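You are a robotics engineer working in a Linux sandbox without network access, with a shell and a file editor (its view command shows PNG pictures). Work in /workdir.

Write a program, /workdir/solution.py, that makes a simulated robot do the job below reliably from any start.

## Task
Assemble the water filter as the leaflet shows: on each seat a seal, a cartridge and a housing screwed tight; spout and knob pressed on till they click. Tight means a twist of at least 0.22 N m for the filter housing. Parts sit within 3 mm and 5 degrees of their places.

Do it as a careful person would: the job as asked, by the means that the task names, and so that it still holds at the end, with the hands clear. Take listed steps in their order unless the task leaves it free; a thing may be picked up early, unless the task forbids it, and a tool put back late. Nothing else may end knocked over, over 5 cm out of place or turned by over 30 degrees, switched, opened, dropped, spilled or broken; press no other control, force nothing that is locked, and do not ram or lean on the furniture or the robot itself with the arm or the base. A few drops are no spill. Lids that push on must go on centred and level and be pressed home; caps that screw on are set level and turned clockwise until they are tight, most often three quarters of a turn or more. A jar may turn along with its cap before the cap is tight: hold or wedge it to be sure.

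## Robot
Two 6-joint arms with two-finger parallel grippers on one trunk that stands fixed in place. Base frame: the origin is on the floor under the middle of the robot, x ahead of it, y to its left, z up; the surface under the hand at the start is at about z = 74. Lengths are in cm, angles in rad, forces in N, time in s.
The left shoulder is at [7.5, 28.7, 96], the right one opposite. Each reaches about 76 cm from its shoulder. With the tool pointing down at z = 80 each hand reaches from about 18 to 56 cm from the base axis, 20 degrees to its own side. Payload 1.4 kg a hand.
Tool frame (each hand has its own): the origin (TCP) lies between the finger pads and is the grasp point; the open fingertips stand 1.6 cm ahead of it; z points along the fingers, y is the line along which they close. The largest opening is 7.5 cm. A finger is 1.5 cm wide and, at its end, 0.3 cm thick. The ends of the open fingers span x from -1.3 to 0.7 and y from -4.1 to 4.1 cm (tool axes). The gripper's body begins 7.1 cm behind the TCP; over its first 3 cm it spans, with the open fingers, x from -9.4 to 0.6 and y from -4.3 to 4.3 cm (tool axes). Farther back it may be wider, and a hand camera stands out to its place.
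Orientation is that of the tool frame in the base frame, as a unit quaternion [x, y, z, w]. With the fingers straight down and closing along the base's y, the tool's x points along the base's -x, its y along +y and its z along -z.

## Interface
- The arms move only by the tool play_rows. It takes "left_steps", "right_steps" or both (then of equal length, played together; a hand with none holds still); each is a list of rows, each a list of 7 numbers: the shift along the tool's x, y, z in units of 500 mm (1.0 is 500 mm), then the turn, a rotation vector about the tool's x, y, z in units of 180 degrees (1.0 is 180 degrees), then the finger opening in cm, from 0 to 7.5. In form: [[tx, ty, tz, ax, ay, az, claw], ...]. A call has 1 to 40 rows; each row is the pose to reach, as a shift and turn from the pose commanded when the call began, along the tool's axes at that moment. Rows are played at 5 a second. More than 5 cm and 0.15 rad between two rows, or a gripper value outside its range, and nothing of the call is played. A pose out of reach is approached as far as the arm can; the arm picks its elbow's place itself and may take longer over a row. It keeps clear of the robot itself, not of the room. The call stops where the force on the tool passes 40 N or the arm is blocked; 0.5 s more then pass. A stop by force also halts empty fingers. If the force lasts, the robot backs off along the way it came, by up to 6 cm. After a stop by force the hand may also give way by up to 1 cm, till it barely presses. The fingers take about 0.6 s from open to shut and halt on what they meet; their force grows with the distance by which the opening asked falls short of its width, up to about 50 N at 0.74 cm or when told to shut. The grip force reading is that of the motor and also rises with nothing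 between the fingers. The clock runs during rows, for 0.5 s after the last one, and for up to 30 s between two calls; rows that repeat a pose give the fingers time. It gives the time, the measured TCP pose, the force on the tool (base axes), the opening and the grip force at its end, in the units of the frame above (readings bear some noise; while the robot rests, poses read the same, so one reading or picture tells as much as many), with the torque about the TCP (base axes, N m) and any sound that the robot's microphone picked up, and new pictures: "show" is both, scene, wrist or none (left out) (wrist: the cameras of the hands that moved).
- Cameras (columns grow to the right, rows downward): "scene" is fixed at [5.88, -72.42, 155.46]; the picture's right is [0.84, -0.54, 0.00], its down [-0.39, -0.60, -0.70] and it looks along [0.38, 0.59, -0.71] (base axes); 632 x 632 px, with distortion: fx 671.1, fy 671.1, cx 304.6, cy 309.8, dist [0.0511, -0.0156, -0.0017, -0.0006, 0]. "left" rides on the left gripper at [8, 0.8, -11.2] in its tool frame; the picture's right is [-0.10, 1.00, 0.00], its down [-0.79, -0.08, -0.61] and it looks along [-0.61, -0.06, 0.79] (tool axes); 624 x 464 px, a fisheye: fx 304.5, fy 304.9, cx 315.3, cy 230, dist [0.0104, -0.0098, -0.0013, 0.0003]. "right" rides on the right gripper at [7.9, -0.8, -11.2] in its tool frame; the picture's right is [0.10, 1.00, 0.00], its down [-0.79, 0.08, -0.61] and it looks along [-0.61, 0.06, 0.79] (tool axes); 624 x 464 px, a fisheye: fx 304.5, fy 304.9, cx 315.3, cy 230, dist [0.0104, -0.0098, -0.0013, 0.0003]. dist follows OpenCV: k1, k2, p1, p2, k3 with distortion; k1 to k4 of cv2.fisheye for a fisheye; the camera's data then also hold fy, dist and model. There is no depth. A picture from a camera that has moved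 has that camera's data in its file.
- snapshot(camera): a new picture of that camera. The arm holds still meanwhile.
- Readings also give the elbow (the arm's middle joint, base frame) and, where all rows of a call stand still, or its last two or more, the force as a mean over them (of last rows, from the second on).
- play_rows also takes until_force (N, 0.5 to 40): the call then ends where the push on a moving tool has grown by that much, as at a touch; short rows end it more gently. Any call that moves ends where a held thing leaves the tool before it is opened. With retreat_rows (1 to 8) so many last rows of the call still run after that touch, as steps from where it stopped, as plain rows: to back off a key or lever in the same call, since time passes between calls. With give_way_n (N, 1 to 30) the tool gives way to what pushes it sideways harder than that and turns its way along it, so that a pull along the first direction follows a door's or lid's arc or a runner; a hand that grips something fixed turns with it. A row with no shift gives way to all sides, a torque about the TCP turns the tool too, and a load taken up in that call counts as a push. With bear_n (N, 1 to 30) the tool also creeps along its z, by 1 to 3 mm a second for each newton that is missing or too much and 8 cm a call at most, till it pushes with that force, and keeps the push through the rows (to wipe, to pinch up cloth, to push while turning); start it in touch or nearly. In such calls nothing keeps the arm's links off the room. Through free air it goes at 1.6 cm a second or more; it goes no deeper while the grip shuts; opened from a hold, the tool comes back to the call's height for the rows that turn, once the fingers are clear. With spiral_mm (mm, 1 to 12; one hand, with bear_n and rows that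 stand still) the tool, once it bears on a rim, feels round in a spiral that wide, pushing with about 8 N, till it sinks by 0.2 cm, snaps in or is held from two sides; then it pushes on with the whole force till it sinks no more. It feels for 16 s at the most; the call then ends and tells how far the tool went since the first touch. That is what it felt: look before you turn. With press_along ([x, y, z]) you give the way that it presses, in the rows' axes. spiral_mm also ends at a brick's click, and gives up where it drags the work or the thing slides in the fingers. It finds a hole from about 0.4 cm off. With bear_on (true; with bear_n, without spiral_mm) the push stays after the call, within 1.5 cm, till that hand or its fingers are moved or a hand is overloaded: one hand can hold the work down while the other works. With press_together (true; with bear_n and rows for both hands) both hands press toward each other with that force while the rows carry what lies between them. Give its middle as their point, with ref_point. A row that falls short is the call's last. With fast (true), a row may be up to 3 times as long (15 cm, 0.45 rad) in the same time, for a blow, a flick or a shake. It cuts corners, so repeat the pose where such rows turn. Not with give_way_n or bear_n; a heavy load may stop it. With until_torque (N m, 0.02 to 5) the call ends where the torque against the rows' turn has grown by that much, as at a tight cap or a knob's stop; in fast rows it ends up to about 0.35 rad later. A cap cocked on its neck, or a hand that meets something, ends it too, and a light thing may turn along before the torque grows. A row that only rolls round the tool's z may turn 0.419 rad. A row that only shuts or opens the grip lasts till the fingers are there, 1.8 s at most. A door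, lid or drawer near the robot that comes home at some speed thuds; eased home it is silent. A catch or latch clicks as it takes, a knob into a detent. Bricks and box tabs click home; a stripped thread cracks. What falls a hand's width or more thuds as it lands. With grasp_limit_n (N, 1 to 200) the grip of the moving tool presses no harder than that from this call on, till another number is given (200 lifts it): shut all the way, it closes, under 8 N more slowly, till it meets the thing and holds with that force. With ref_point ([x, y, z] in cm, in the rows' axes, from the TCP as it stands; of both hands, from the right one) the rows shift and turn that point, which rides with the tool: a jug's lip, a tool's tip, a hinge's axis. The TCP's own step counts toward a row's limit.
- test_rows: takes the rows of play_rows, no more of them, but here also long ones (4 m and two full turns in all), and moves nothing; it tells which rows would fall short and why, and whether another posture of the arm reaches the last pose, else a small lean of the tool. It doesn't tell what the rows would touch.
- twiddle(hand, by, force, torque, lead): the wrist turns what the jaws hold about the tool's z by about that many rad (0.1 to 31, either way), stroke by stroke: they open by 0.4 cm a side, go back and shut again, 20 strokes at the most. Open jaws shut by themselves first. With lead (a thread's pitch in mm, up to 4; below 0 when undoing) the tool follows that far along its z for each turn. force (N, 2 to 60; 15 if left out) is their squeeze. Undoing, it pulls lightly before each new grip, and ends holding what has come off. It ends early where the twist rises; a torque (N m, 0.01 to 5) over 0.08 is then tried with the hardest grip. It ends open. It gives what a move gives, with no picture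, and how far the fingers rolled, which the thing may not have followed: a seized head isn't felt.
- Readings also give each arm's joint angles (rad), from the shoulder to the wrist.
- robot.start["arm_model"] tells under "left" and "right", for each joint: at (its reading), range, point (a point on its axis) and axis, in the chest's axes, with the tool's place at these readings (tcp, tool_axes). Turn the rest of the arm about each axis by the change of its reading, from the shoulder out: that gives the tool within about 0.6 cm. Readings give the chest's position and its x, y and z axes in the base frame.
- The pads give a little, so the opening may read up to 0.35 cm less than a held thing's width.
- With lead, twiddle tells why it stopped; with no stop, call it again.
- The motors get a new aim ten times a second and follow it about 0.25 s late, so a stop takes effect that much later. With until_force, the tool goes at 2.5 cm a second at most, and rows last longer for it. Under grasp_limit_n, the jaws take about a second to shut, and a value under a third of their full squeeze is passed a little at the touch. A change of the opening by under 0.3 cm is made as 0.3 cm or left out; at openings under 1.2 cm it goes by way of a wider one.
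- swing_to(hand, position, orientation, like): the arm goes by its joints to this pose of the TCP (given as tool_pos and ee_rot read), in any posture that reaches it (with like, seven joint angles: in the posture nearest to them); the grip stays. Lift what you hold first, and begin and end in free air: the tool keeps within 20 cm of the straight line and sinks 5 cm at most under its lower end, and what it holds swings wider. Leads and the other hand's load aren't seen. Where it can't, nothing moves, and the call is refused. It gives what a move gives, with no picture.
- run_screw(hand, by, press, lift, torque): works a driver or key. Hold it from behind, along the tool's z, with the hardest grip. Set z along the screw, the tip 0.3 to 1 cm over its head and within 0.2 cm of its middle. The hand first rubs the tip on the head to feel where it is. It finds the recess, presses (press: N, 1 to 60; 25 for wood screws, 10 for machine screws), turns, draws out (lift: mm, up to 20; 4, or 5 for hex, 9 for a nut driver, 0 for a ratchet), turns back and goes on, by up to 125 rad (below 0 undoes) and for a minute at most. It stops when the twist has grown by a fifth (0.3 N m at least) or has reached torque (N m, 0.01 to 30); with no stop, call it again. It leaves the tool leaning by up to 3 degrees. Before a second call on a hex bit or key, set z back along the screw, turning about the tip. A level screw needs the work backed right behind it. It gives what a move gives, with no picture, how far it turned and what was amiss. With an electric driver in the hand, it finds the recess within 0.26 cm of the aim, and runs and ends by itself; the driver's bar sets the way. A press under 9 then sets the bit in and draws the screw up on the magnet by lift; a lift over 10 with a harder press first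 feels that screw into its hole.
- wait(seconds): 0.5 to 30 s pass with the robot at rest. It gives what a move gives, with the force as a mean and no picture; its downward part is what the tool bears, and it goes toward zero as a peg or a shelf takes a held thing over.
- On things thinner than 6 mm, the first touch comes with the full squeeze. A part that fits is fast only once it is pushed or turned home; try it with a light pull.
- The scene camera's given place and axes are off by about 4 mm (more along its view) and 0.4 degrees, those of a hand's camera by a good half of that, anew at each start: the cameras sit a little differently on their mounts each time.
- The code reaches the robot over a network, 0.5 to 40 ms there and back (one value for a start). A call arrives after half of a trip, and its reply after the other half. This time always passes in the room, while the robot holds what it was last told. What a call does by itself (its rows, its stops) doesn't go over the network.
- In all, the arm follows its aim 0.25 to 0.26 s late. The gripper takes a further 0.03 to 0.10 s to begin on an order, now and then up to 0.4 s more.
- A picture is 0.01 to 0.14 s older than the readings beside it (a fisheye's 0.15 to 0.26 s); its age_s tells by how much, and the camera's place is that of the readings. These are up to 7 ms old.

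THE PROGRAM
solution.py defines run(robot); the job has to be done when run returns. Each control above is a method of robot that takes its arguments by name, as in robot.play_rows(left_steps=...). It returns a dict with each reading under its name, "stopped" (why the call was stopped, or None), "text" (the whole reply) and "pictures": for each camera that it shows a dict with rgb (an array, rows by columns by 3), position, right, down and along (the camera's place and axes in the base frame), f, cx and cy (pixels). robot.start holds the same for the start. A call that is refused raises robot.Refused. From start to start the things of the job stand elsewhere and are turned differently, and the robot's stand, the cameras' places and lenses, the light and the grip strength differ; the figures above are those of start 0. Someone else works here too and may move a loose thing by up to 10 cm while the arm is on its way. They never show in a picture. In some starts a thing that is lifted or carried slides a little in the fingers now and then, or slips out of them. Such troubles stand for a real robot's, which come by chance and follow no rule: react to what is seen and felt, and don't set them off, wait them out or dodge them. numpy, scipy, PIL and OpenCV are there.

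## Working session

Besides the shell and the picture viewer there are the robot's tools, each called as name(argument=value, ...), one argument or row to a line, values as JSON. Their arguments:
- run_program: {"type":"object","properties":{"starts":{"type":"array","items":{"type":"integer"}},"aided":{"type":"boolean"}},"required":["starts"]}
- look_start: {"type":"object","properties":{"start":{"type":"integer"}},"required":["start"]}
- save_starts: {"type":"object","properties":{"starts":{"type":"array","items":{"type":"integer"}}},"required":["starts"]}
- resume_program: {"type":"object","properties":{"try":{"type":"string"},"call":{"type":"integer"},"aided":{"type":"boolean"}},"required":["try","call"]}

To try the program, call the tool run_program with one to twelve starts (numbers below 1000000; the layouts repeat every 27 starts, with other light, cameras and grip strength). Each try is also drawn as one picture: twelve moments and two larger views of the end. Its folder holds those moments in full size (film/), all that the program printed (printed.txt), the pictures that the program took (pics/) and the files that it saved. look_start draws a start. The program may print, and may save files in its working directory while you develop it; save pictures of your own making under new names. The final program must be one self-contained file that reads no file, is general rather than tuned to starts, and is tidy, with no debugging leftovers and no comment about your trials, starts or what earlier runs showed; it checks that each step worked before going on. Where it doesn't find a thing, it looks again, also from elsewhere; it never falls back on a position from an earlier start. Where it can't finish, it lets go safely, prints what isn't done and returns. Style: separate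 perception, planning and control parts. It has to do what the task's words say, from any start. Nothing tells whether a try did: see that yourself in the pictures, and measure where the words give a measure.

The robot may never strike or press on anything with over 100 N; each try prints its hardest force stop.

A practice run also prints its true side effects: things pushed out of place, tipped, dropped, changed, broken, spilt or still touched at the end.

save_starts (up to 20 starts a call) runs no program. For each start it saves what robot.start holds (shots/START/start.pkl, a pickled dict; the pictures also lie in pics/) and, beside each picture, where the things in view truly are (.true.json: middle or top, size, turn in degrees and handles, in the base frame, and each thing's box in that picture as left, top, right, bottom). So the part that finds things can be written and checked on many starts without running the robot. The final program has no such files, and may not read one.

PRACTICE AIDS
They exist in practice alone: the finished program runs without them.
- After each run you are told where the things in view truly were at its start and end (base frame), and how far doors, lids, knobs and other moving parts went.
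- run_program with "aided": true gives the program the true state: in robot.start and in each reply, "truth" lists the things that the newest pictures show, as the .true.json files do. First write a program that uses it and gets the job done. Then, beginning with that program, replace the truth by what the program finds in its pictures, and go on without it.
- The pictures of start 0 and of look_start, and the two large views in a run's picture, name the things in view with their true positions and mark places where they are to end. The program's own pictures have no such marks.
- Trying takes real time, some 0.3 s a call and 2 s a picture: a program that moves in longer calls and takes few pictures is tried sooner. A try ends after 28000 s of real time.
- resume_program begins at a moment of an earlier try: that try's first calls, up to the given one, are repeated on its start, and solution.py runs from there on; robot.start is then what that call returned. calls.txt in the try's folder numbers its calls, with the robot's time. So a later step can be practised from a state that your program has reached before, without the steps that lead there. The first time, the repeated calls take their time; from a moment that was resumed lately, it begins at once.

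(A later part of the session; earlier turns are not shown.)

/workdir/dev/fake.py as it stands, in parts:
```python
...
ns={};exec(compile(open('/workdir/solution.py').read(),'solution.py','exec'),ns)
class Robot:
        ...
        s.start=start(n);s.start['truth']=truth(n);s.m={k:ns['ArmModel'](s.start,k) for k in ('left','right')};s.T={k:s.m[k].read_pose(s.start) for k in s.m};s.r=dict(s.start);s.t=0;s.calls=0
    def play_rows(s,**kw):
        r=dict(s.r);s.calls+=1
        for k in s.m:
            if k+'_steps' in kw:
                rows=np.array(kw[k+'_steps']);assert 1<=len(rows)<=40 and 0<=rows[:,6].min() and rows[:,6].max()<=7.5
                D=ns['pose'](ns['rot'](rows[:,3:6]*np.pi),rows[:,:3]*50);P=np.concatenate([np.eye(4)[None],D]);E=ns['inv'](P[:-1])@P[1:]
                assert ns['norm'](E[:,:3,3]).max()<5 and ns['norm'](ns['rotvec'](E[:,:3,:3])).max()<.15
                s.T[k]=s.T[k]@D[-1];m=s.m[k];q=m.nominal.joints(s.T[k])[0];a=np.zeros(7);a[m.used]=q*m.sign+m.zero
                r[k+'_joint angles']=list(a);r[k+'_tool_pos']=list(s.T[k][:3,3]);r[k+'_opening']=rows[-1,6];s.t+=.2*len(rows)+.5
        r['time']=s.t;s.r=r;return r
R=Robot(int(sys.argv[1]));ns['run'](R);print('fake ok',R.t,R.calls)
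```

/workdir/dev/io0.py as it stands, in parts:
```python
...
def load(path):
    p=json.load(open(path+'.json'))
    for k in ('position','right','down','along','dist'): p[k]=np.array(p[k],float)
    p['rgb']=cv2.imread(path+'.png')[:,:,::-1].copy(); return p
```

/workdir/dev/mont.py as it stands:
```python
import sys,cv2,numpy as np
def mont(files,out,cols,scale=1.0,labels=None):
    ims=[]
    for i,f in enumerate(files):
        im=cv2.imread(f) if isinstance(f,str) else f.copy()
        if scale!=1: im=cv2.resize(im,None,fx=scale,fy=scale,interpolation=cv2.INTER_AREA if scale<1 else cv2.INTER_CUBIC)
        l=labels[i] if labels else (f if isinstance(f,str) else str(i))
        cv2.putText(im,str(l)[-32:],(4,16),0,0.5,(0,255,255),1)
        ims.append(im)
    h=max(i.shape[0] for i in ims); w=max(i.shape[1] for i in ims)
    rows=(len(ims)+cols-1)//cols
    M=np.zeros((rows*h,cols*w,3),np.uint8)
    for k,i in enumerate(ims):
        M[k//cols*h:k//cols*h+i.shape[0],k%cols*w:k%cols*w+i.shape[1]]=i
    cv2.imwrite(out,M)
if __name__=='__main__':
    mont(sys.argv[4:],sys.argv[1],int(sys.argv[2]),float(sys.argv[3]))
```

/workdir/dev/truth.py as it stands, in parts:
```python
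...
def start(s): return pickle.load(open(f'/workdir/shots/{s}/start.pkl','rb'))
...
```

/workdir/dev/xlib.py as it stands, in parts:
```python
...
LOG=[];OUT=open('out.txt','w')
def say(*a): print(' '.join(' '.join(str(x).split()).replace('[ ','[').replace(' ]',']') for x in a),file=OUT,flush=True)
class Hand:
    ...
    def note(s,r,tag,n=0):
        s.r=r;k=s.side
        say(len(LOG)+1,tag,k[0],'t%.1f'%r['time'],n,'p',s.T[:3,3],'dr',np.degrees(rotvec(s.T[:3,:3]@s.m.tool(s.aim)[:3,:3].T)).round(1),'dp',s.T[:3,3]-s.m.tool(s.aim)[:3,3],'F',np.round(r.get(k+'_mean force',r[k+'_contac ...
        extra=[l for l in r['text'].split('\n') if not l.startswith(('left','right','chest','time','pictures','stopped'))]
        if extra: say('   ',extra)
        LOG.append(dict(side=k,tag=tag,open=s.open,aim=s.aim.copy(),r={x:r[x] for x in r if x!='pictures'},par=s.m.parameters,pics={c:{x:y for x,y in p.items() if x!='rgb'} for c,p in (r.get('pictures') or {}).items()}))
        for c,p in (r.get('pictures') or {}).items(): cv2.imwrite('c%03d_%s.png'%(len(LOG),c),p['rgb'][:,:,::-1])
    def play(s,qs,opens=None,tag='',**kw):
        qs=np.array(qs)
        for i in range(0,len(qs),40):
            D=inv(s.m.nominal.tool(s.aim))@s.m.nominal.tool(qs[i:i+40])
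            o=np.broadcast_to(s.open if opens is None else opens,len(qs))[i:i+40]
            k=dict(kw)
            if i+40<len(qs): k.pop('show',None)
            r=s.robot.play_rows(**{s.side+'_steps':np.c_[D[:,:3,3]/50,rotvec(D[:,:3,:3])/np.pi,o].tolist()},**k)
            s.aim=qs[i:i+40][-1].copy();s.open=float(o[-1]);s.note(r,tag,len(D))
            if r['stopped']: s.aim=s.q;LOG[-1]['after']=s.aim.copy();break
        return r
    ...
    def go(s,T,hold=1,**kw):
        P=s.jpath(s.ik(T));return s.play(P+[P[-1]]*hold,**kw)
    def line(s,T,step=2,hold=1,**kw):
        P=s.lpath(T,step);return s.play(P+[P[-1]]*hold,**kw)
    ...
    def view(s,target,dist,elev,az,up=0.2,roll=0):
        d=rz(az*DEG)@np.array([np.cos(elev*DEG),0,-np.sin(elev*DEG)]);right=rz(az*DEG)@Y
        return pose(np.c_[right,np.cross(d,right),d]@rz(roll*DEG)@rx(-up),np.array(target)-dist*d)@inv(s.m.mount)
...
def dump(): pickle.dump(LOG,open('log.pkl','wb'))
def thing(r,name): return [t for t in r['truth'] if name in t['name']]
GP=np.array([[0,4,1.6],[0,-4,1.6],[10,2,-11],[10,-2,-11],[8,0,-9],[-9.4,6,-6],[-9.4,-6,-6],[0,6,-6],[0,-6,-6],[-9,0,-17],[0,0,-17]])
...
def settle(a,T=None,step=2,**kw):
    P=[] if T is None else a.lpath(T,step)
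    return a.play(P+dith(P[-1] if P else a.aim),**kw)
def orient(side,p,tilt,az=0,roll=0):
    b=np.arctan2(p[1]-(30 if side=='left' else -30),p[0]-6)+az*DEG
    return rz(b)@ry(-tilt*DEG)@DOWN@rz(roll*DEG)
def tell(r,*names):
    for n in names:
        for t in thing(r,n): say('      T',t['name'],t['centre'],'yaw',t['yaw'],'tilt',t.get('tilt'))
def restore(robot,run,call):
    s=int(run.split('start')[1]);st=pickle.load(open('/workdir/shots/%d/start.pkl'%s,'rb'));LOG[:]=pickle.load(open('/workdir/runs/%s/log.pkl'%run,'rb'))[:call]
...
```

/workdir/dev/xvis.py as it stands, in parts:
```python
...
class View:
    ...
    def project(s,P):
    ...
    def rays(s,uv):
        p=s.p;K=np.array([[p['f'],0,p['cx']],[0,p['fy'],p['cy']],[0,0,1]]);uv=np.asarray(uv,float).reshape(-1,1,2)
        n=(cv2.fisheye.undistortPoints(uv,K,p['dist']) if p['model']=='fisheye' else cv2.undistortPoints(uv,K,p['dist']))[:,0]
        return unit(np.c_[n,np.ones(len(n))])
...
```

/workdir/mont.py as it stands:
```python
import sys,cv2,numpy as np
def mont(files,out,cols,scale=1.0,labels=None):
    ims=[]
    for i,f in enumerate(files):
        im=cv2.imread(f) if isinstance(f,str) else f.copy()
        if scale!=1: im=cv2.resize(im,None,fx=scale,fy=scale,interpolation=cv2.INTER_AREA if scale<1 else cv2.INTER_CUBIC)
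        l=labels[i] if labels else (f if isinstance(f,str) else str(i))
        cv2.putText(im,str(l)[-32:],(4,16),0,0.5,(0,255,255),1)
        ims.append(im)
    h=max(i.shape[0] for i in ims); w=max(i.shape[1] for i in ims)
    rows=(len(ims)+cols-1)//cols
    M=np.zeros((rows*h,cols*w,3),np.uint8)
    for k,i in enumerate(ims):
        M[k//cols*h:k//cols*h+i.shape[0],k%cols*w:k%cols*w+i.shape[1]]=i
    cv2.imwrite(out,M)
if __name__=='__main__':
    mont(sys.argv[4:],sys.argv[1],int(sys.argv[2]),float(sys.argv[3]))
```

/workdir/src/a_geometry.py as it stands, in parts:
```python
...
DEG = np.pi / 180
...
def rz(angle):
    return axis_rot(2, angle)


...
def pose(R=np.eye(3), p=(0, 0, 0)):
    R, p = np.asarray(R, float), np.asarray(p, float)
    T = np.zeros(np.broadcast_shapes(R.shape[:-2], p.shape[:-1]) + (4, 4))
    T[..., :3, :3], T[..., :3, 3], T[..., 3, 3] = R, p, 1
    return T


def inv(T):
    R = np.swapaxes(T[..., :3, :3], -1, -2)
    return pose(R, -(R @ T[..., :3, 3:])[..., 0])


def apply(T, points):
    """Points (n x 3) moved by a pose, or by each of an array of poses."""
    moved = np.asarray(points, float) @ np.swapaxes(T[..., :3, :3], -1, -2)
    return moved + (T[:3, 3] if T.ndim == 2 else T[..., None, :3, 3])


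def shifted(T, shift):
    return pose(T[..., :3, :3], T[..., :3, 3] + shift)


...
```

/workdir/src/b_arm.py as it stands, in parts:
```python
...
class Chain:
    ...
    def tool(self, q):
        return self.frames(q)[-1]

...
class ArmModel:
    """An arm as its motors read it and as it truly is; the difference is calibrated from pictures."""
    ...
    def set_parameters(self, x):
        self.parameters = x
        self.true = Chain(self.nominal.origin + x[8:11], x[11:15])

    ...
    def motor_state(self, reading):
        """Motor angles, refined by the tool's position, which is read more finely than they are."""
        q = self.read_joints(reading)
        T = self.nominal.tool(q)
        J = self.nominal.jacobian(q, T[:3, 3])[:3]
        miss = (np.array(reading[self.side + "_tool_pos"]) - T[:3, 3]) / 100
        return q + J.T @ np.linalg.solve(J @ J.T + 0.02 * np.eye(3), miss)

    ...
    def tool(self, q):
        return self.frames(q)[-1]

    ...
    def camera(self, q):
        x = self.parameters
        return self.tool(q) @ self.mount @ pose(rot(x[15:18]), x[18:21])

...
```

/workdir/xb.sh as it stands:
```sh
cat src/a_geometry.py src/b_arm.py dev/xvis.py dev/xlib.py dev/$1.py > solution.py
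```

```bash
cd /workdir/runs/007_start21 && grep -v " cal " out.txt | grep -v -E "\[31.3, 0.1|\[34.1, -16.6" | cut -c1-170; python3 ../../mont.py ../../v/a.png 3 0.8 c017_left.png c018_left.png c020_left.png c021_left.png c026_left.png c027_right.png
```

```text
1  l t3.4 14 p [24.85 44.98 98.08] dr [0.1 0.4 -0.1] dp [-0.15 -0.02 0.08] F [1.2 0.7 1.3] [0.04 0.02 0.] o 7.5 0.1  
fit 246 0.8692579505300353 [1.42 1.02 0.46 4.48 -5.26 4.99 0.55 0.51] [1.62 0.56 0.07 0.02 0.03 0.02 -0.01] [0. 0. 0.]
fit 217 0.868 [1.04 0.35 0.39 2.33 -1.11 0.81 0.37 0.51] [1.45 -0.04 -0.03 0.01 -0.01 0.03 0.01] [-0.01 0. 0.01]
fit 248 0.8920863309352518 [1.04 0.44 0.93 3.77 -3.52 3.5 0.19 0.44] [1.8 0.53 -0.07 0.02 -0.07 0. 0.04] [-0.01 0. 0.02]
fit 212 0.8945147679324894 [0.63 -0.2 1.09 3.74 -2.86 2.99 0.29 0.43] [2. 0.74 -0.27 -0.05 -0.13 -0.05 0.06] [0.01 -0.02 0.03]
fit 236 0.9076923076923077 [0.49 -0.23 1.08 3.84 -2.86 3.13 0.2 0.41] [1.92 0.85 -0.35 -0.03 -0.12 -0.07 0.07] [0.01 -0. 0.05]
fit 264 0.882943143812709 [0.48 -0.25 0.98 3.97 -2.86 3.12 0.22 0.43] [1.91 0.85 -0.39 -0.04 -0.11 -0.05 0.07] [0.01 -0. 0.05]
8  r t28.0 17 p [25.07 -45.14 97.99] dr [-0.2 0.1 -0.] dp [0.08 -0.15 -0.01] F [0.5 -0.6 0.3] [0.02 0.02 -0.04] o 7.5 0.1  
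fit 270 0.9121621621621622 [0.55 0.67 0.08 0.34 1.47 -1.73 0.53 0.5] [0.58 -0.23 -0.02 0.01 0. 0.01 0.01] [-0. -0. 0.]
fit 182 0.91 [-0.08 -1.07 1.71 0.93 1.16 -0.45 0.48 0.45] [1.12 -0.68 -0.24 -0.08 -0.07 -0.02 0.] [-0. 0.04 0.1]
fit 211 0.890295358649789 [-0.19 -1.03 1.83 0.73 1.23 -0.37 0.48 0.41] [1.2 -0.6 -0.25 -0.08 -0.07 -0.02 0.01] [-0.01 0.04 0.1]
fit 230 0.9163346613545816 [0.04 -0.45 0.5 1.39 1.02 -0.51 0.55 0.37] [0.91 -0.48 -0.36 -0.11 -0.12 -0.1 0.06] [-0.01 0.07 0.14]
fit 246 0.8482758620689655 [-0.19 -0.83 1.21 1.03 1.11 -0.33 0.59 0.36] [1.14 -0.54 -0.32 -0.13 -0.12 -0.11 0.05] [-0.02 0.07 0.15]
fit 232 0.8721804511278195 [-0.15 -0.58 0.91 1.07 1.09 -0.3 0.59 0.41] [1.04 -0.42 -0.28 -0.11 -0.11 -0.08 0.04] [-0.01 0.08 0.16]
15 obs r t53.1 17 p [43.09 -7.47 87.17] dr [-0.5 0.4 -0.8] dp [0.11 -0.41 -0.07] F [1.9 -1.9 -2.] [0.27 -0.1 0.01] o 7.49 0.0  
16  l t54.7 12 p [44.8 -2.62 90.49] dr [-8.3 -9. 48.5] dp [12.31 5.39 9.33] F [4.9 8.8 2.7] [-0.63 0.55 0.17] o 6.74 0.2  
17 pre l t55.5 8 p [44.81 -2.61 90.5] dr [-8.4 -8.9 48.7] dp [12.31 5.4 9.35] F [9. 6.7 3.8] [-0.6 0.55 0.15] o 6.74 0.0  
T sealing ring [32.7, -8.3, 75.8] yaw -81.0 tilt 0
18 at l t56.2 12 p [44.8 -2.61 90.49] dr [-8.4 -8.9 48.6] dp [12.31 5.4 13.34] F [8.7 6.7 3.5] [-0.64 0.54 0.21] o 6.74 0.0  
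T sealing ring [32.7, -8.3, 75.8] yaw -81.0 tilt 0
19 close l t57.6 4 p [44.58 -2.76 90.43] dr [-8.3 -8.5 48.4] dp [12.08 5.25 13.27] F [7. 8. 3.1] [-0.56 0.56 0.17] o 5.88 0.0  
T sealing ring [32.7, -8.3, 75.8] yaw -81.0 tilt 0
20 close l t59.0 4 p [44.5 -2.88 90.4] dr [-8.3 -8.5 48.1] dp [12. 5.13 13.25] F [7.1 7.4 3.1] [-0.61 0.51 0.14] o 5.42 0.0  
T sealing ring [32.7, -8.3, 75.8] yaw -81.0 tilt 0
21 lift l t60.5 4 p [43.04 -2.14 93.49] dr [-4.5 -7.4 46.8] dp [10.54 5.87 11.34] F [2.6 8.6 -1.5] [-0.22 0.22 0.16] o 5.42 0.1  
T sealing ring [32.7, -8.3, 75.8] yaw -81.0 tilt 0
22  l t61.8 4 p [41.71 -2.36 97.09] dr [-3.7 -5.7 44.9] dp [9.21 5.65 10.94] F [1.9 6.4 -3.6] [-0.1 0.01 0.12] o 5.44 0.1  
23  l t63.6 6 p [45.85 9.83 94.74] dr [-3.6 -0.7 41.9] dp [-0.9 11.91 9.84] F [2.1 -0.9 0.8] [0. 0.01 -0.02] o 5.48 0.0  
24 above l t66.1 10 p [45.87 9.69 91.38] dr [-4. -0.7 42.1] dp [-0.88 11.77 10.27] F [3.6 -3. 1.1] [-0.04 -0.04 0.] o 5.48 0.1  
T sealing ring [32.7, -8.3, 75.8] yaw -81.0 tilt 0
seat [47.03 -2.3 77.3]
25 obs r t66.9 1 p [42.31 -7.29 86.55] dr [-0.7 1.4 0.8] dp [-0.66 -0.23 -0.69] F [-1.4 -1.1 -0.7] [-0.04 0.03 0.06] o 7.5 0.0  
26 down l t70.1 13 p [45.84 9.5 89.12] dr [-3.9 -0.8 41.8] dp [-0.91 11.58 10.22] F [-1.7 0.3 -0.3] [0.04 0. -0.01] o 5.48 0.1  
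T sealing ring [32.7, -8.3, 75.8] yaw -81.0 tilt 0
27 obs r t70.8 1 p [42.34 -7.28 86.58] dr [-0.6 1.4 0.8] dp [-0.64 -0.21 -0.66] F [-1.1 -1. -0.5] [-0.04 0.07 0.08] o 7.5 0.1  
28  l t72.0 3 p [45.87 9.53 89.14] dr [-4. -0.8 41.9] dp [-0.88 11.61 10.24] F [-1.9 0.9 -0.6] [0.01 -0.03 0.04] o 6.58 0.0  
29 off l t73.6 5 p [45.64 9.88 94.7] dr [-3.6 -0.6 42.] dp [-1.11 11.96 9.8] F [0.5 -0.9 -0.2] [-0.04 0. 0.04] o 6.58 0.0  
T sealing ring [32.7, -8.3, 75.8] yaw -81.0 tilt 0
30 obs r t74.3 1 p [42.37 -7.26 86.62] dr [-0.6 1.3 0.8] dp [-0.61 -0.19 -0.62] F [-1.1 -0.8 -0.5] [-0.01 0.06 0.09] o 7.5 0.0  
```

View /workdir/v/a.png

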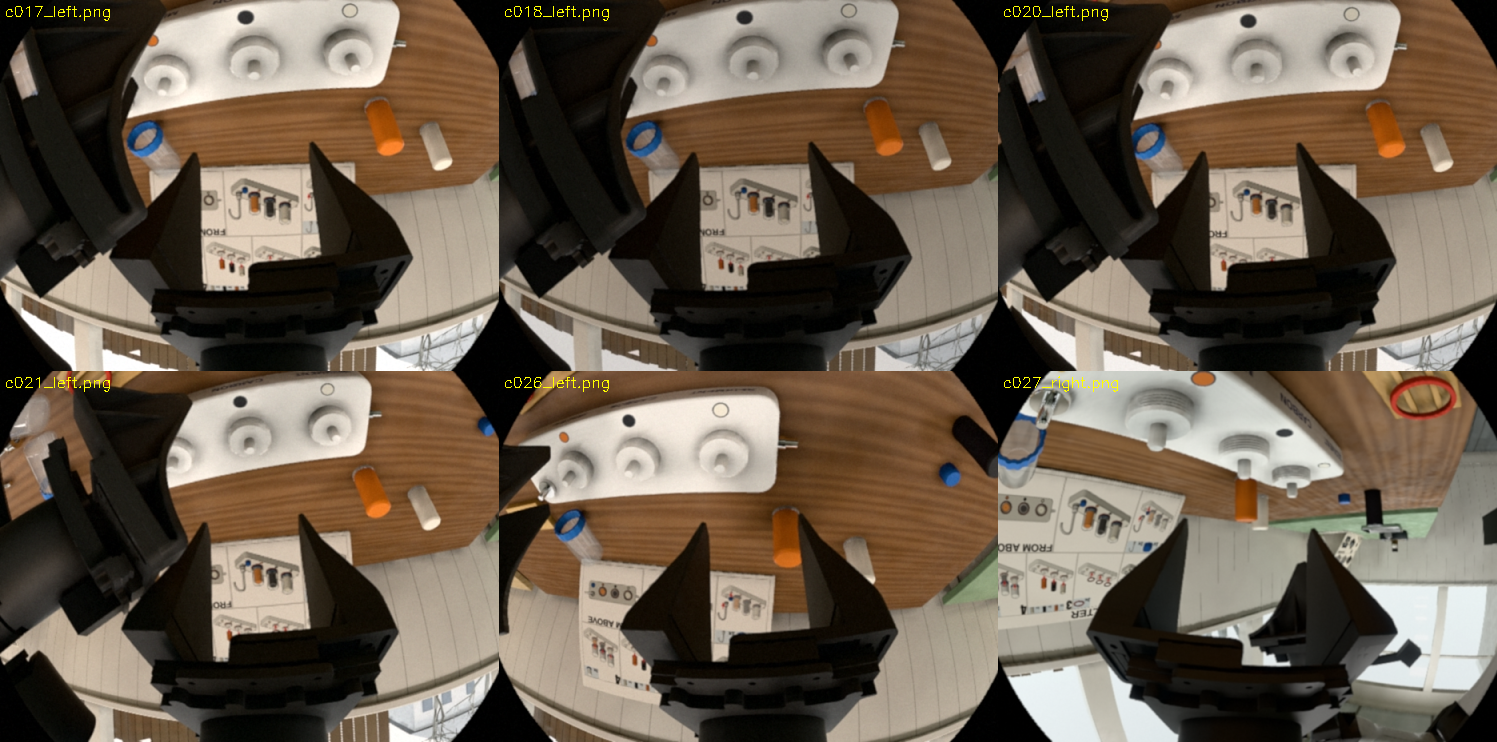

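```bash
cd /workdir/runs/007_start21 && python3 -c "
import pickle
L=pickle.load(open('log.pkl','rb'))
for i in (15,16,20): print(L[i]['r']['stopped'],'|',L[i]['r']['text'][:900].replace('\n',' // '));print()
print(L[15]['r'].keys())"; sed -n 14,18p calls.txt | cut -c1-300
```

```text
None | time: 54.7 // left_tool_pos: [44.49, -3.13, 91.31] // left_ee_rot: [0.047, 0.969, -0.052, 0.236] // left_contact_force: [4.9, 8.8, 2.7] // left_ft_torque: [-0.63, 0.55, 0.17] // left_opening: 6.74 // left_grip_force: 0.2 // left_joint angles: [0.731, 0.679, 0.0, 1.206, 0.815, 1.782, 0.586] // left_elbow: [19.78, 17.6, 116.6] // left hand out of reach, approached as far as the arm can: row 5 (row 5: the arm would meet the other arm; short by 0.8 cm and 0.052 rad) // right_tool_pos: [39.39, -8.47, 86.33] // right_ee_rot: [-0.319, 0.85, 0.229, 0.351] // right_contact_force: [-7.0, -5.9, -0.7] // right_ft_torque: [0.67, -0.86, -0.05] // right_opening: 7.5 // right_grip_force: 0.0 // right_joint angles: [0.431, 0.18, 0.0, 2.34, -0.176, 1.192, -0.126] // right_elbow: [12.08, -27.21, 122.01] // left joints allow a turn about the tool's z of: [0.0, -1.396] // chest position: [-0.01, 0.0, 96.01] // chest axes: [[1.0, 0.0, 0.0], [0.0, 1.0, 0.0], [0.0, 0.0,

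None | time: 55.5 // left_tool_pos: [44.5, -3.12, 91.32] // left_ee_rot: [0.047, 0.969, -0.053, 0.236] // left_contact_force: [9.0, 6.7, 3.8] // left_ft_torque: [-0.6, 0.55, 0.15] // left_opening: 6.74 // left_grip_force: 0.0 // left_joint angles: [0.731, 0.677, 0.0, 1.206, 0.815, 1.782, 0.588] // left_elbow: [19.78, 17.6, 116.6] // left hand out of reach, approached as far as the arm can: row 1 (row 1: the arm would meet the other arm; short by 0.6 cm and 0.017 rad) // right_tool_pos: [39.38, -8.47, 86.32] // right_ee_rot: [-0.319, 0.85, 0.229, 0.351] // right_contact_force: [-6.7, -6.0, -0.5] // right_ft_torque: [0.59, -0.85, -0.04] // right_opening: 7.5 // right_grip_force: 0.0 // right_joint angles: [0.431, 0.18, 0.0, 2.34, -0.176, 1.192, -0.126] // right_elbow: [12.08, -27.21, 122.01] // left joints allow a turn about the tool's z of: [0.0, -1.396] // chest position: [-0.01, 0.0, 96.01] // chest axes: [[1.0, 0.0, 0.0], [0.0, 1.0, 0.0], [0.0, 0.0, 1

None | time: 60.5 // left_tool_pos: [42.68, -2.64, 94.26] // left_ee_rot: [0.067, 0.975, -0.032, 0.21] // left_contact_force: [2.6, 8.6, -1.5] // left_ft_torque: [-0.22, 0.22, 0.16] // left_opening: 5.42 // left_grip_force: 0.1 // left_joint angles: [0.75, 0.677, 0.0, 1.073, 1.018, 1.782, 0.574] // left_elbow: [19.6, 17.39, 116.6] // right_tool_pos: [39.86, -7.5, 87.19] // right_ee_rot: [-0.332, 0.831, 0.245, 0.372] // right_contact_force: [-7.0, -4.5, -0.9] // right_ft_torque: [0.41, -0.65, 0.08] // right_opening: 7.5 // right_grip_force: 0.1 // right_joint angles: [0.436, 0.18, 0.0, 2.342, -0.232, 1.159, -0.134] // right_elbow: [12.08, -27.21, 122.01] // left joints allow a turn about the tool's z of: [0.524, -1.396] // chest position: [-0.01, 0.0, 96.01] // chest axes: [[1.0, 0.0, 0.0], [0.0, 1.0, 0.0], [0.0, 0.0, 1.0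]]

dict_keys(['stopped', 'text', 'time', 'left_tool_pos', 'left_ee_rot', 'left_contact_force', 'left_ft_torque', 'left_opening', 'left_grip_force', 'left_joint angles', 'left_elbow', 'left hand out of reach, approached as far as the arm can', 'right_tool_pos', 'right_ee_rot', 'right_contact_force', 'right_ft_torque', 'right_opening', 'right_grip_force', 'right_joint angles', 'right_elbow', "left joints allow a turn about the tool's z of", 'chest position', 'chest axes', 'truth'])
14 49.0 s play_rows
15 53.1 s play_rows
16 54.7 s play_rows
17 55.5 s play_rows
18 56.2 s play_rows
```

```bash
cd /workdir && python3 - <<'E'
s=open('/workdir/dev/xlib.py').read()
s=s.replace("if r['stopped']: s.aim=s.q;","if r['stopped'] or 'out of reach' in r['text']: s.aim=s.q;")
s=s.replace("""extra=[l for l in r['text'].split('\\n') if not l.startswith(('left','right','chest','time','pictures','stopped'))]""","""extra=[l for l in r['text'].split('\\n') if not l.startswith(('left_','right_','chest','time','pictures','stopped','left joints','right joints'))]""")
s+='''
def base21(): return pose(rz(-91*DEG),[47,-4,74.2])@pose(p=[1,0,0])
def obs(a,*names):
    r=a.robot.snapshot(camera=a.side);LOG.append(dict(side='x'));cv2.imwrite('c%03d_obs.png'%len(LOG),r['pictures'][a.side]['rgb'][:,:,::-1]);say(len(LOG),'obs');tell(r,*names)
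'''
s=s.replace("for t in thing(r,n): say(","for t in thing(r,n):\n            if n!='sealing' or abs(t['centre'][1]+8.3)<7.5: say(")
s=s.replace("def thing(r,name): return [t for t in r['truth']","def thing(r,name): return [t for t in r.get('truth',[])")
open('/workdir/dev/xlib.py','w').write(s)
s=open('/workdir/dev/fake.py').read()
s=s.replace("    def play_rows(","    def snapshot(s,**kw): return s.r\n    def play_rows(")
s=s.replace("R=Robot(int(sys.argv[1]));","R=Robot(int(sys.argv[1]))\n_r=ns.get('restore')\ndef restore(robot,run,call):\n    H=_r(robot,run,call)\n    for h in H:\n        k=h.side;R.T[k]=h.m.nominal.tool(h.aim);a=np.zeros(7);a[h.m.used]=h.aim*h.m.sign+h.m.zero;R.r[k+'_joint angles']=list(a);R.r[k+'_tool_pos']=list(R.T[k][:3,3]);h.r=R.r\n    return H\nns['restore']=restore\n")
open('/workdir/dev/fake.py','w').write(s)
E
cat > dev/x5.py <<'E'
def run(robot):
  try:
    B=base21();L,R=restore(robot,'007_start21',14)
    p=np.array([32.7,-8.3,75.85])
    seat=apply(B,[[-2.7,0,3.1]])[0]
    T=R.view(seat+Z,34,22,85,.45);R.go(T,tag='obs')
    Rg=orient('left',p,15);G0=pose(Rg,p)@pose(p=[0,0,-1.35])
    L.go(shifted(G0,12*Z),opens=6.8);r=settle(L,shifted(G0,4*Z),show='wrist',tag='pre');tell(r,'sealing')
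    r=settle(L,G0,1,show='wrist',tag='at');tell(r,'sealing')
    for o in (5.9,5.5):
        r=L.play([L.aim]*4,o,show='wrist',tag='close');tell(r,'sealing')
    r=L.line(shifted(G0,5*Z),show='wrist',tag='lift');tell(r,'sealing')
    G1=pose(orient('left',seat,15),seat+.3*Z)@pose(p=[0,0,-1.35])
    L.line(shifted(G0,9*Z));L.go(shifted(G1,6*Z));r=settle(L,shifted(G1,2.2*Z),show='wrist',tag='above');tell(r,'sealing');say('seat',seat)
    obs(R)
    r=settle(L,G1,.5,show='wrist',tag='down');tell(r,'sealing')
    obs(R)
    r=L.play([L.aim]*3,6.6);r=L.line(shifted(G1,6*Z),show='wrist',tag='off');tell(r,'sealing')
    obs(R)
  finally: dump()
E
sh xb.sh x5; python3 dev/fake.py 21 2>&1 | tail -5; grep -n UNREACH /tmp/fake/out.txt | head; head -2 /tmp/fake/out.txt
```

```text
fake ok 27.500000000000004 13
15 obs r t3.7 16 p [45.42 -20.06 91.4] dr [0. -0. -0.] dp [0. -0. -0.] F [-0.1 -1.2 -1.] [0.01 -0.05 0.] o 7.5 0.0  
16  l t6.6 12 p [32.5 -8.01 89.15] dr [0. 0. -0.] dp [-0. -0. -0.] F [-0.5 1.5 -0.3] [0.01 0. 0.01] o 6.8 0.0  
```

resume_program(
  try="007_start21",
  call=14,
  aided=true,
)

```text
start 21: the program ran to its end; ended at 78 s after 16 calls; force stops 0; side effects: none; picture: runs/008_start21/film.png
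truly, at the start (base frame, cm): water filter base middle [47.0, -4.0, 77.3], turned -91.0 degrees; sealing ring middle [31.3, 0.1, 75.8], turned -81.0 degrees; white sediment cartridge middle [65.9, 25.4, 77.8], turned -91.0 degrees; sealing ring middle [32.7, -8.3, 75.8], turned -81.0 degrees; black carbon cartridge middle [42.5, 34.4, 77.8], turned 146.0 degrees; sealing ring middle [34.1, -16.6, 75.8], turned -81.0 degrees; orange mineral cartridge middle [59.8, 13.4, 77.8], turned -134.0 degrees; filter housing middle [61.9, -21.1, 76.8], turned -3.0 degrees; filter housing middle [31.8, -28.5, 76.8], turned 63.0 degrees; filter housing middle [40.7, -30.1, 76.8], turned 152.0 degrees; swivel spout middle [36.2, -41.3, 75.0], turned -3.0 degrees; tap knob middle [49.2, 34.9, 74.9], turned -170.0 degrees; seal rest middle [32.7, -8.3, 74.8], turned -81.0 degrees; spout holder middle [56.5, -34.0, 75.5], turned -90.0 degrees
truly, at the end (base frame, cm): water filter base middle [47.0, -4.0, 77.3], turned -91.0 degrees; sealing ring middle [31.3, 0.1, 75.8], turned -81.0 degrees; white sediment cartridge middle [65.9, 25.4, 77.8], turned -91.0 degrees; sealing ring middle [32.5, -8.1, 75.8], turned -84.0 degrees; black carbon cartridge middle [42.5, 34.4, 77.8], turned 146.0 degrees; sealing ring middle [34.1, -16.6, 75.8], turned -81.0 degrees; orange mineral cartridge middle [59.8, 13.4, 77.8], turned -134.0 degrees; filter housing middle [61.9, -21.1, 76.8], turned -3.0 degrees; filter housing middle [31.8, -28.5, 76.8], turned 63.0 degrees; filter housing middle [40.7, -30.1, 76.8], turned 152.0 degrees; swivel spout middle [36.2, -41.3, 75.0], turned -3.0 degrees; tap knob middle [49.2, 34.9, 74.9], turned -170.0 degrees; seal rest middle [32.7, -8.3,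 74.8], turned -81.0 degrees; leaflet middle [83.2, -9.4, 87.3], turned -97.0 degrees
```

```bash
cd /workdir/runs/008_start21 && cut -c1-170 out.txt; cat > /workdir/dev/crop.py <<'E'
import sys,cv2,numpy as np
sys.path.insert(0,'/workdir')
from mont import mont
# crop.py out cols scale x0 y0 x1 y1 files...
out,cols,sc=sys.argv[1],int(sys.argv[2]),float(sys.argv[3]);x0,y0,x1,y1=map(int,sys.argv[4:8]);fs=sys.argv[8:]
ims=[cv2.resize(cv2.imread(f)[y0:y1,x0:x1],None,fx=sc,fy=sc,interpolation=cv2.INTER_CUBIC) for f in fs]
for i,f in zip(ims,fs): cv2.putText(i,f.split('/')[-1],(4,14),0,.5,(0,255,255),1)
while len(ims)%cols: ims.append(ims[0]*0)
cv2.imwrite(out,np.vstack([np.hstack(ims[i:i+cols]) for i in range(0,len(ims),cols)]))
E
python3 ../../dev/crop.py ../../v/a.png 3 2 200 110 440 290 c017_left.png c018_left.png c019_left.png c020_left.png c021_left.png c026_left.png
```

```text
15 obs r t52.8 16 p [45.34 -20.27 91.48] dr [-0.1 -0.1 -0.2] dp [-0.08 -0.2 0.08] F [-0.6 -0.3 0.4] [-0.04 0.03 0.04] o 7.5 0.1  
16  l t55.8 12 p [32.58 -7.99 89.28] dr [-0.2 -0.1 0.2] dp [0.08 0.02 0.13] F [1.1 -1.1 -0.2] [0.01 0. 0.03] o 6.8 0.0  
17 pre l t58.7 12 p [32.49 -7.98 81.17] dr [-0.1 -0.1 0.] dp [-0. 0.02 0.02] F [0.7 -0.5 1.] [0.03 -0.02 0.] o 6.8 0.1  
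T sealing ring [32.7, -8.3, 75.8] yaw -81.0 tilt 0
18 at l t61.7 12 p [32.41 -8. 77.1] dr [-0.1 0.2 0.2] dp [-0.08 0.01 -0.05] F [-1.1 0.1 1.] [-0.05 0. 0.] o 6.8 0.1  
T sealing ring [32.7, -8.3, 75.8] yaw -81.0 tilt 0
19 close l t63.2 4 p [32.42 -8. 77.1] dr [-0.1 0.2 0.2] dp [-0.08 0.01 -0.05] F [0.3 -0.3 0.] [0.02 -0.03 -0.01] o 5.9 0.0  
T sealing ring [32.7, -8.3, 75.8] yaw -81.0 tilt 0
20 close l t64.8 4 p [32.43 -7.99 77.1] dr [-0.1 0.2 0.2] dp [-0.07 0.02 -0.05] F [0.1 -0. 0.2] [-0.01 0. 0.01] o 5.51 0.6  
T sealing ring [32.6, -8.3, 75.9] yaw -81.0 tilt 0
21 lift l t66.2 4 p [32.45 -7.91 81.72] dr [0.2 0.4 0.2] dp [-0.05 0.1 -0.43] F [0.3 0.4 -0.5] [0. -0.02 0.01] o 5.5 0.1  
T sealing ring [32.5, -8.1, 75.8] yaw -84.0 tilt 0
22  l t67.5 4 p [32.36 -7.76 85.65] dr [0.4 0.5 0.1] dp [-0.14 0.24 -0.5] F [-0.1 0.2 -0.4] [-0.07 -0.04 -0.04] o 5.5 0.0  
23  l t69.3 6 p [46.85 -2.06 84.97] dr [-0.3 -0.3 0.] dp [0.1 0.02 0.07] F [-0.5 1.6 0.] [-0.04 -0.03 0.] o 5.5 0.1  
24 above l t71.8 10 p [46.7 -2.07 80.92] dr [0.1 0.2 -0.1] dp [-0.05 0.01 -0.19] F [0.9 -0.5 -0.8] [-0.01 -0.02 0.02] o 5.5 0.1  
T sealing ring [32.5, -8.1, 75.8] yaw -84.0 tilt 0
seat [47.03 -2.3 77.3]
25 obs
26 down l t75.1 13 p [46.66 -2.12 78.96] dr [-0. 0.1 -0.] dp [-0.09 -0.04 0.06] F [-0.2 0.3 0.4] [0. 0. 0.01] o 5.5 0.1  
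T sealing ring [32.5, -8.1, 75.8] yaw -84.0 tilt 0
27 obs
28  l t76.3 3 p [46.66 -2.13 78.96] dr [-0. 0.1 -0.] dp [-0.09 -0.05 0.06] F [1.1 -0.7 0.] [0. 0.01 0.] o 6.6 0.0  
29 off l t77.9 5 p [46.64 -1.97 84.43] dr [0.3 0.4 -0.] dp [-0.11 0.11 -0.47] F [-0.2 0.2 -0.9] [-0.03 0.02 0.02] o 6.6 0.1  
T sealing ring [32.5, -8.1, 75.8] yaw -84.0 tilt 0
30 obs
```

View /workdir/v/a.png

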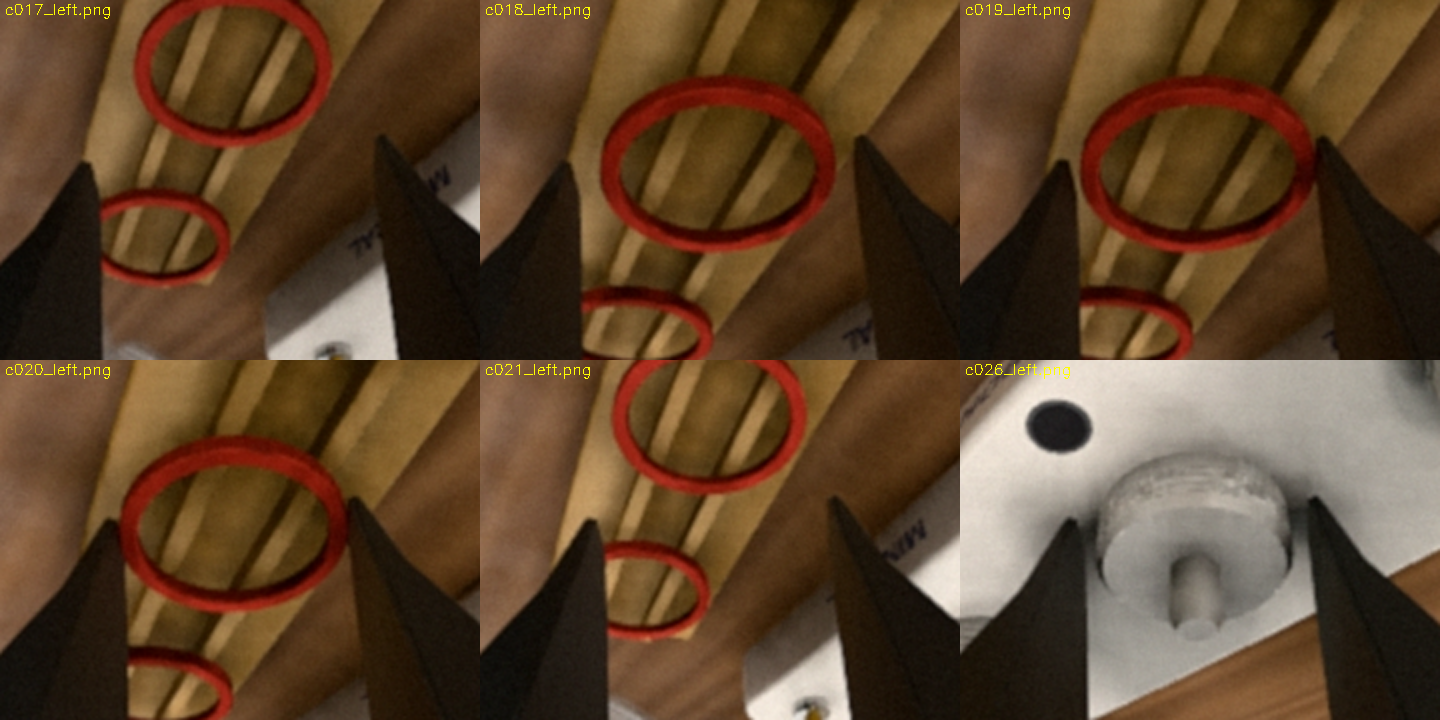

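```bash
cd /workdir/runs/008_start21 && python3 ../../dev/crop.py ../../v/a.png 2 3.2 200 30 440 250 c025_obs.png c027_obs.png; cd ../006_start21;  python3 ../../dev/crop.py ../../v/b.png 3 3 230 160 390 300 c010_left.png c011_left.png c012_left.png
```

```text
(no output)
```

View /workdir/v/a.png

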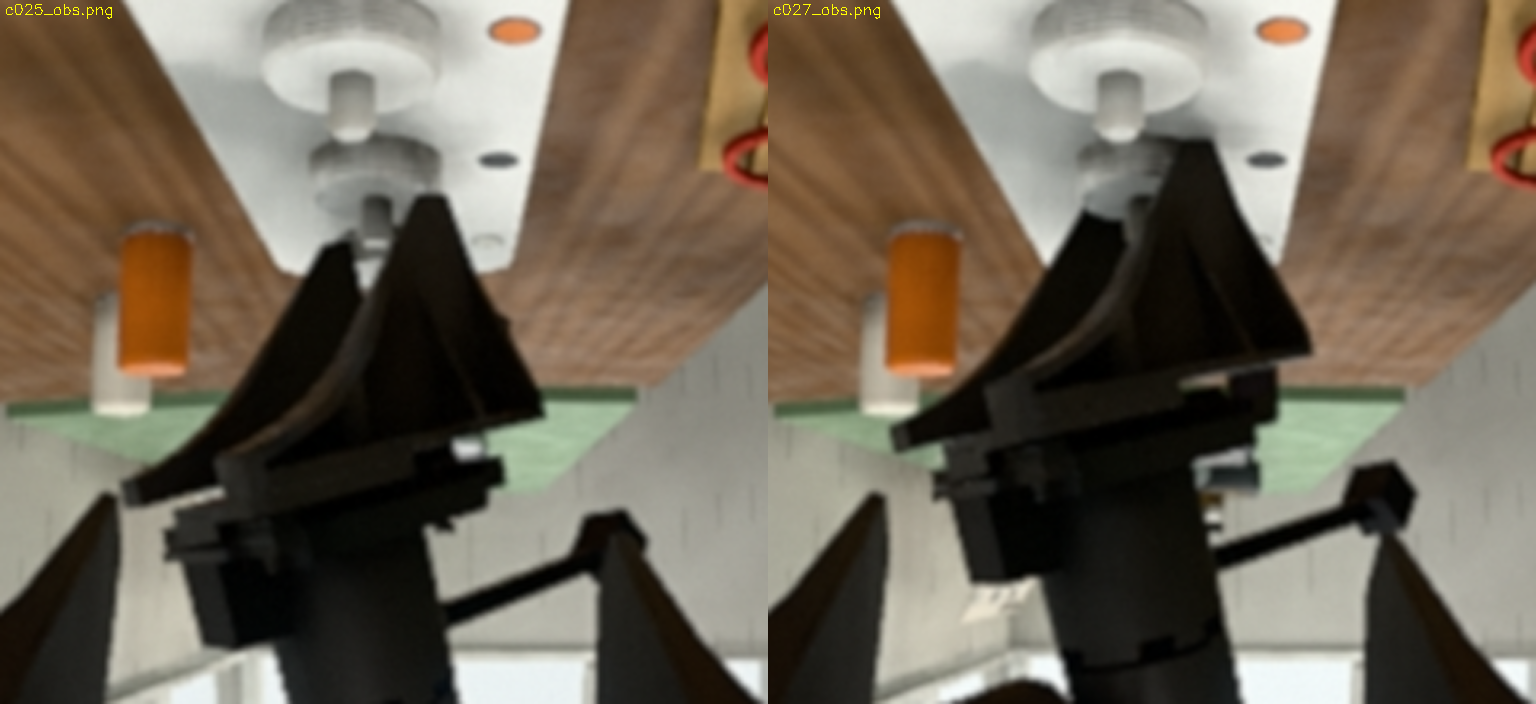

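```bash
cd /workdir && cat > dev/an.py <<'E'
import sys,pickle,os,json,numpy as np
sys.path.insert(0,'/workdir/dev')
np.set_printoptions(precision=2,suppress=True,linewidth=200)
for f in ('src/a_geometry.py','src/b_arm.py','dev/xvis.py'): exec(open('/workdir/'+f).read())
class Run:
    def __init__(s,run):
        s.dir='/workdir/runs/'+run;s.L=pickle.load(open(s.dir+'/log.pkl','rb'));s.st=pickle.load(open('/workdir/shots/%s/start.pkl'%run.split('start')[1],'rb'))
    def arm(s,side,call):
        m=ArmModel(s.st,side);l=[x for x in s.L[:call] if x['side']==side];m.set_parameters(l[-1]['par'])
        r=[x for x in s.L[:call] if 'r' in x][-1]['r'];return m,m.motor_state(r)
    def view(s,side,call,name=None):
        m,q=s.arm(side,call);p=dict(s.st['pictures'][side]);p['rgb']=cv2.imread(s.dir+'/c%03d_%s.png'%(call,name or side))[:,:,::-1]
        v=View(p);v.T=m.camera(q);return v,m.tool(q)
E
python3 - <<'E'
exec(open('/workdir/dev/an.py').read())
r=Run('008_start21')
for c,pts in ((25,[(412,197),(445,196),(543,415),(370,300),(320,395),(222,460),(490,300)]),(27,[(1182-768,141),(1213-768,141),(1311-768,350),(1135-768,245),(1090-768,330),(990-768,390)])):
    v,_=r.view('right',c,'obs');m,q=r.arm('left',c);T=m.tool(q)
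    C=inv(T)@v.T;d=v.rays(np.array(pts)/3.2+[200,30]-.35)@C[:3,:3].T
    for y in (-2.9,-3.5):
        print(c,y,(C[:3,3]+d*((y-C[1,3])/d[:,1])[:,None])[:,[0,2]].round(2).tolist())
    print(C[:3,3],d[0])
# own camera: tip corner
r=Run('006_start21')
for side,calls in (('left',range(8,13)),('right',range(81,86))):
  for c,o in zip(calls,(7.5,5.6,3.5,1.5,0)):
    v,T=r.view(side,c);C=inv(T)@v.T
    g=v.img.sum(2);P=apply(inv(C),[[.7,-o/2,1.6],[.7,o/2,1.6],[-.3,-o/2,1.6],[-.3,o/2,1.6]]);print(side,o,v.project(P).round(1).tolist())
E
```

```text
25 -2.9 [[-0.19, 1.67], [1.16, 1.67], [3.33, -5.96], [-2.64, -1.49], [-5.05, -4.02], [-8.48, -5.21], [2.06, -1.92]]
25 -3.5 [[-0.68, 1.49], [0.63, 1.49], [2.74, -5.94], [-3.07, -1.59], [-5.42, -4.05], [-8.76, -5.21], [1.5, -2.0]]
[-19.7  -26.5   -5.34] [0.62 0.75 0.22]
27 -2.9 [[-0.11, 1.67], [1.17, 1.69], [3.38, -5.71], [-2.84, -1.7], [-5.05, -4.08], [-8.55, -5.25]]
27 -3.5 [[-0.63, 1.45], [0.63, 1.46], [2.78, -5.75], [-3.28, -1.84], [-5.43, -4.16], [-8.85, -5.3]]
[-20.19 -26.46  -7.19] [0.62 0.73 0.28]
left 7.5 [[238.9, 193.9], [390.3, 181.2], [243.3, 210.4], [389.6, 198.5]]
left 5.6 [[257.1, 192.0], [371.1, 182.4], [261.0, 208.7], [371.1, 199.8]]
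left 3.5 [[277.8, 189.9], [349.6, 183.9], [281.1, 206.9], [350.3, 201.3]]
left 1.5 [[298.1, 188.1], [329.0, 185.5], [300.6, 205.3], [330.4, 202.8]]
left 0 [[313.5, 186.7], [313.5, 186.7], [315.5, 204.0], [315.5, 204.0]]
right 7.5 [[240.3, 181.0], [392.5, 194.3], [241.0, 198.5], [388.0, 210.8]]
right 5.6 [[259.5, 182.3], [374.2, 192.3], [259.6, 199.9], [370.2, 209.1]]
right 3.5 [[281.2, 183.9], [353.4, 190.2], [280.4, 201.4], [350.0, 207.3]]
right 1.5 [[302.0, 185.5], [333.0, 188.2], [300.4, 203.0], [330.4, 205.5]]
right 0 [[317.5, 186.9], [317.5, 186.9], [315.5, 204.3], [315.5, 204.3]]
```

View /workdir/v/b.png

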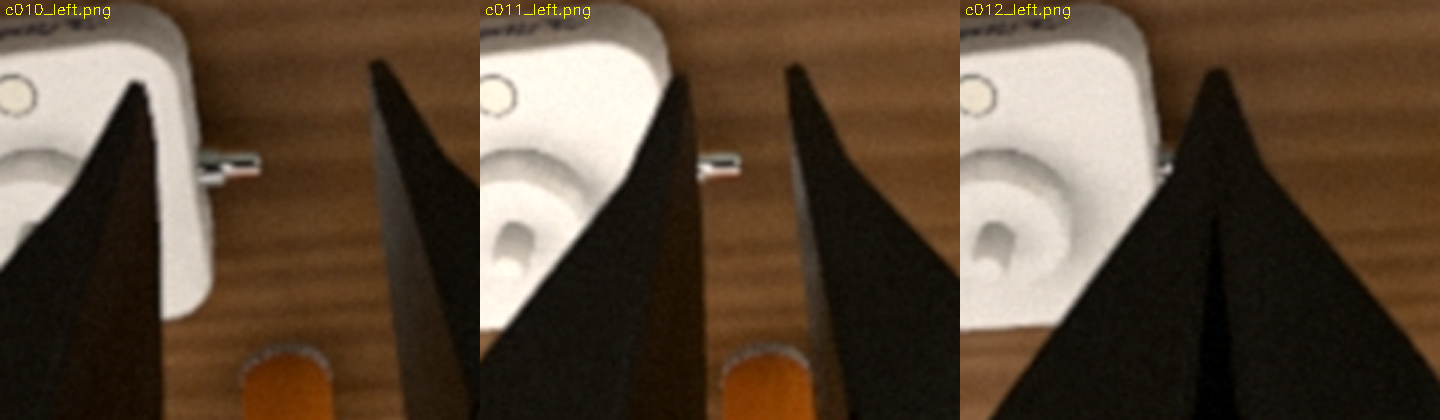

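```bash
cd /workdir && python3 - <<'E'
s=open('dev/x5.py').read()
s=s.replace("r=settle(L,shifted(G0,4*Z),show='wrist',tag='pre');tell(r,'sealing')","L.line(shifted(G0,4*Z))")
s=s.replace("r=settle(L,G0,1,show='wrist',tag='at');tell(r,'sealing')","r=settle(L,G0,1,tag='at')")
s=s.replace("for o in (5.9,5.5):","for o in (5.55,5.2):").replace("-1.35","-1.15")
s=s.replace("seat+.3*Z","seat+.45*Z")
open('dev/x5.py','w').write(s)
E
sh xb.sh x5
```

```text
(no output)
```

resume_program(
  try="007_start21",
  call=14,
  aided=true,
)

```text
start 21: the program ran to its end; ended at 78 s after 16 calls; force stops 0; side effects: none; picture: runs/009_start21/film.png
truly, at the start (base frame, cm): water filter base middle [47.0, -4.0, 77.3], turned -91.0 degrees; sealing ring middle [31.3, 0.1, 75.8], turned -81.0 degrees; white sediment cartridge middle [65.9, 25.4, 77.8], turned -91.0 degrees; sealing ring middle [32.7, -8.3, 75.8], turned -81.0 degrees; black carbon cartridge middle [42.5, 34.4, 77.8], turned 146.0 degrees; sealing ring middle [34.1, -16.6, 75.8], turned -81.0 degrees; orange mineral cartridge middle [59.8, 13.4, 77.8], turned -134.0 degrees; filter housing middle [61.9, -21.1, 76.8], turned -3.0 degrees; filter housing middle [31.8, -28.5, 76.8], turned 63.0 degrees; filter housing middle [40.7, -30.1, 76.8], turned 152.0 degrees; swivel spout middle [36.2, -41.3, 75.0], turned -3.0 degrees; tap knob middle [49.2, 34.9, 74.9], turned -170.0 degrees; seal rest middle [32.7, -8.3, 74.8], turned -81.0 degrees; spout holder middle [56.5, -34.0, 75.5], turned -90.0 degrees
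truly, at the end (base frame, cm): water filter base middle [47.0, -4.0, 77.3], turned -91.0 degrees; sealing ring middle [31.3, 0.1, 75.8], turned -81.0 degrees; white sediment cartridge middle [65.9, 25.4, 77.8], turned -91.0 degrees; sealing ring middle [32.8, -8.4, 75.8], turned -87.0 degrees; black carbon cartridge middle [42.5, 34.4, 77.8], turned 146.0 degrees; sealing ring middle [34.1, -16.6, 75.8], turned -81.0 degrees; orange mineral cartridge middle [59.8, 13.4, 77.8], turned -134.0 degrees; filter housing middle [61.9, -21.1, 76.8], turned -3.0 degrees; filter housing middle [31.8, -28.5, 76.8], turned 63.0 degrees; filter housing middle [40.7, -30.1, 76.8], turned 152.0 degrees; swivel spout middle [36.2, -41.3, 75.0], turned -3.0 degrees; tap knob middle [49.2, 34.9, 74.9], turned -170.0 degrees; seal rest middle [32.7, -8.3, 74.8], turned -81.0 degrees; leaflet middle [83.2, -9.4, 87.3], turned -97.0 degrees
```

```bash
cd /workdir/runs/009_start21 && sed -n 4,11p out.txt | cut -c1-170; python3 ../../dev/crop.py ../../v/a.png 3 2.6 220 110 410 260 c019_left.png c020_left.png c021_left.png
```

```text
18 at l t60.2 12 p [32.44 -7.97 76.76] dr [0.1 0.3 -0.] dp [-0.08 0.08 -0.19] F [-0.8 0.4 -0.1] [-0.01 0.02 -0.01] o 6.8 0.0  
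19 close l t62.5 4 p [32.52 -8.02 76.86] dr [0.1 0.1 0.] dp [-0.01 0.03 -0.1] F [-0.4 0.8 0.] [-0.04 -0.01 0.01] o 5.54 1.2  
T sealing ring [32.7, -8.3, 75.9] yaw -81.0 tilt 0
20 close l t64.6 4 p [32.52 -8.03 76.87] dr [0.1 0.1 0.] dp [-0.01 0.02 -0.09] F [-0.6 0.9 0.2] [0.03 0.03 0.] o 5.2 0.1  
T sealing ring [32.7, -8.3, 75.8] yaw -81.0 tilt 0
21 lift l t65.9 4 p [32.45 -7.88 81.55] dr [0.4 0.4 -0.1] dp [-0.08 0.17 -0.41] F [-1. 1.4 -0.6] [-0.03 -0.01 -0.01] o 5.18 0.1  
T sealing ring [32.8, -8.4, 75.8] yaw -87.0 tilt 0
22  l t67.3 4 p [32.45 -7.85 85.46] dr [0.4 0.4 0.1] dp [-0.08 0.2 -0.5] F [0.3 0.7 -0.6] [-0.03 -0.01 -0.01] o 5.18 0.0  
```

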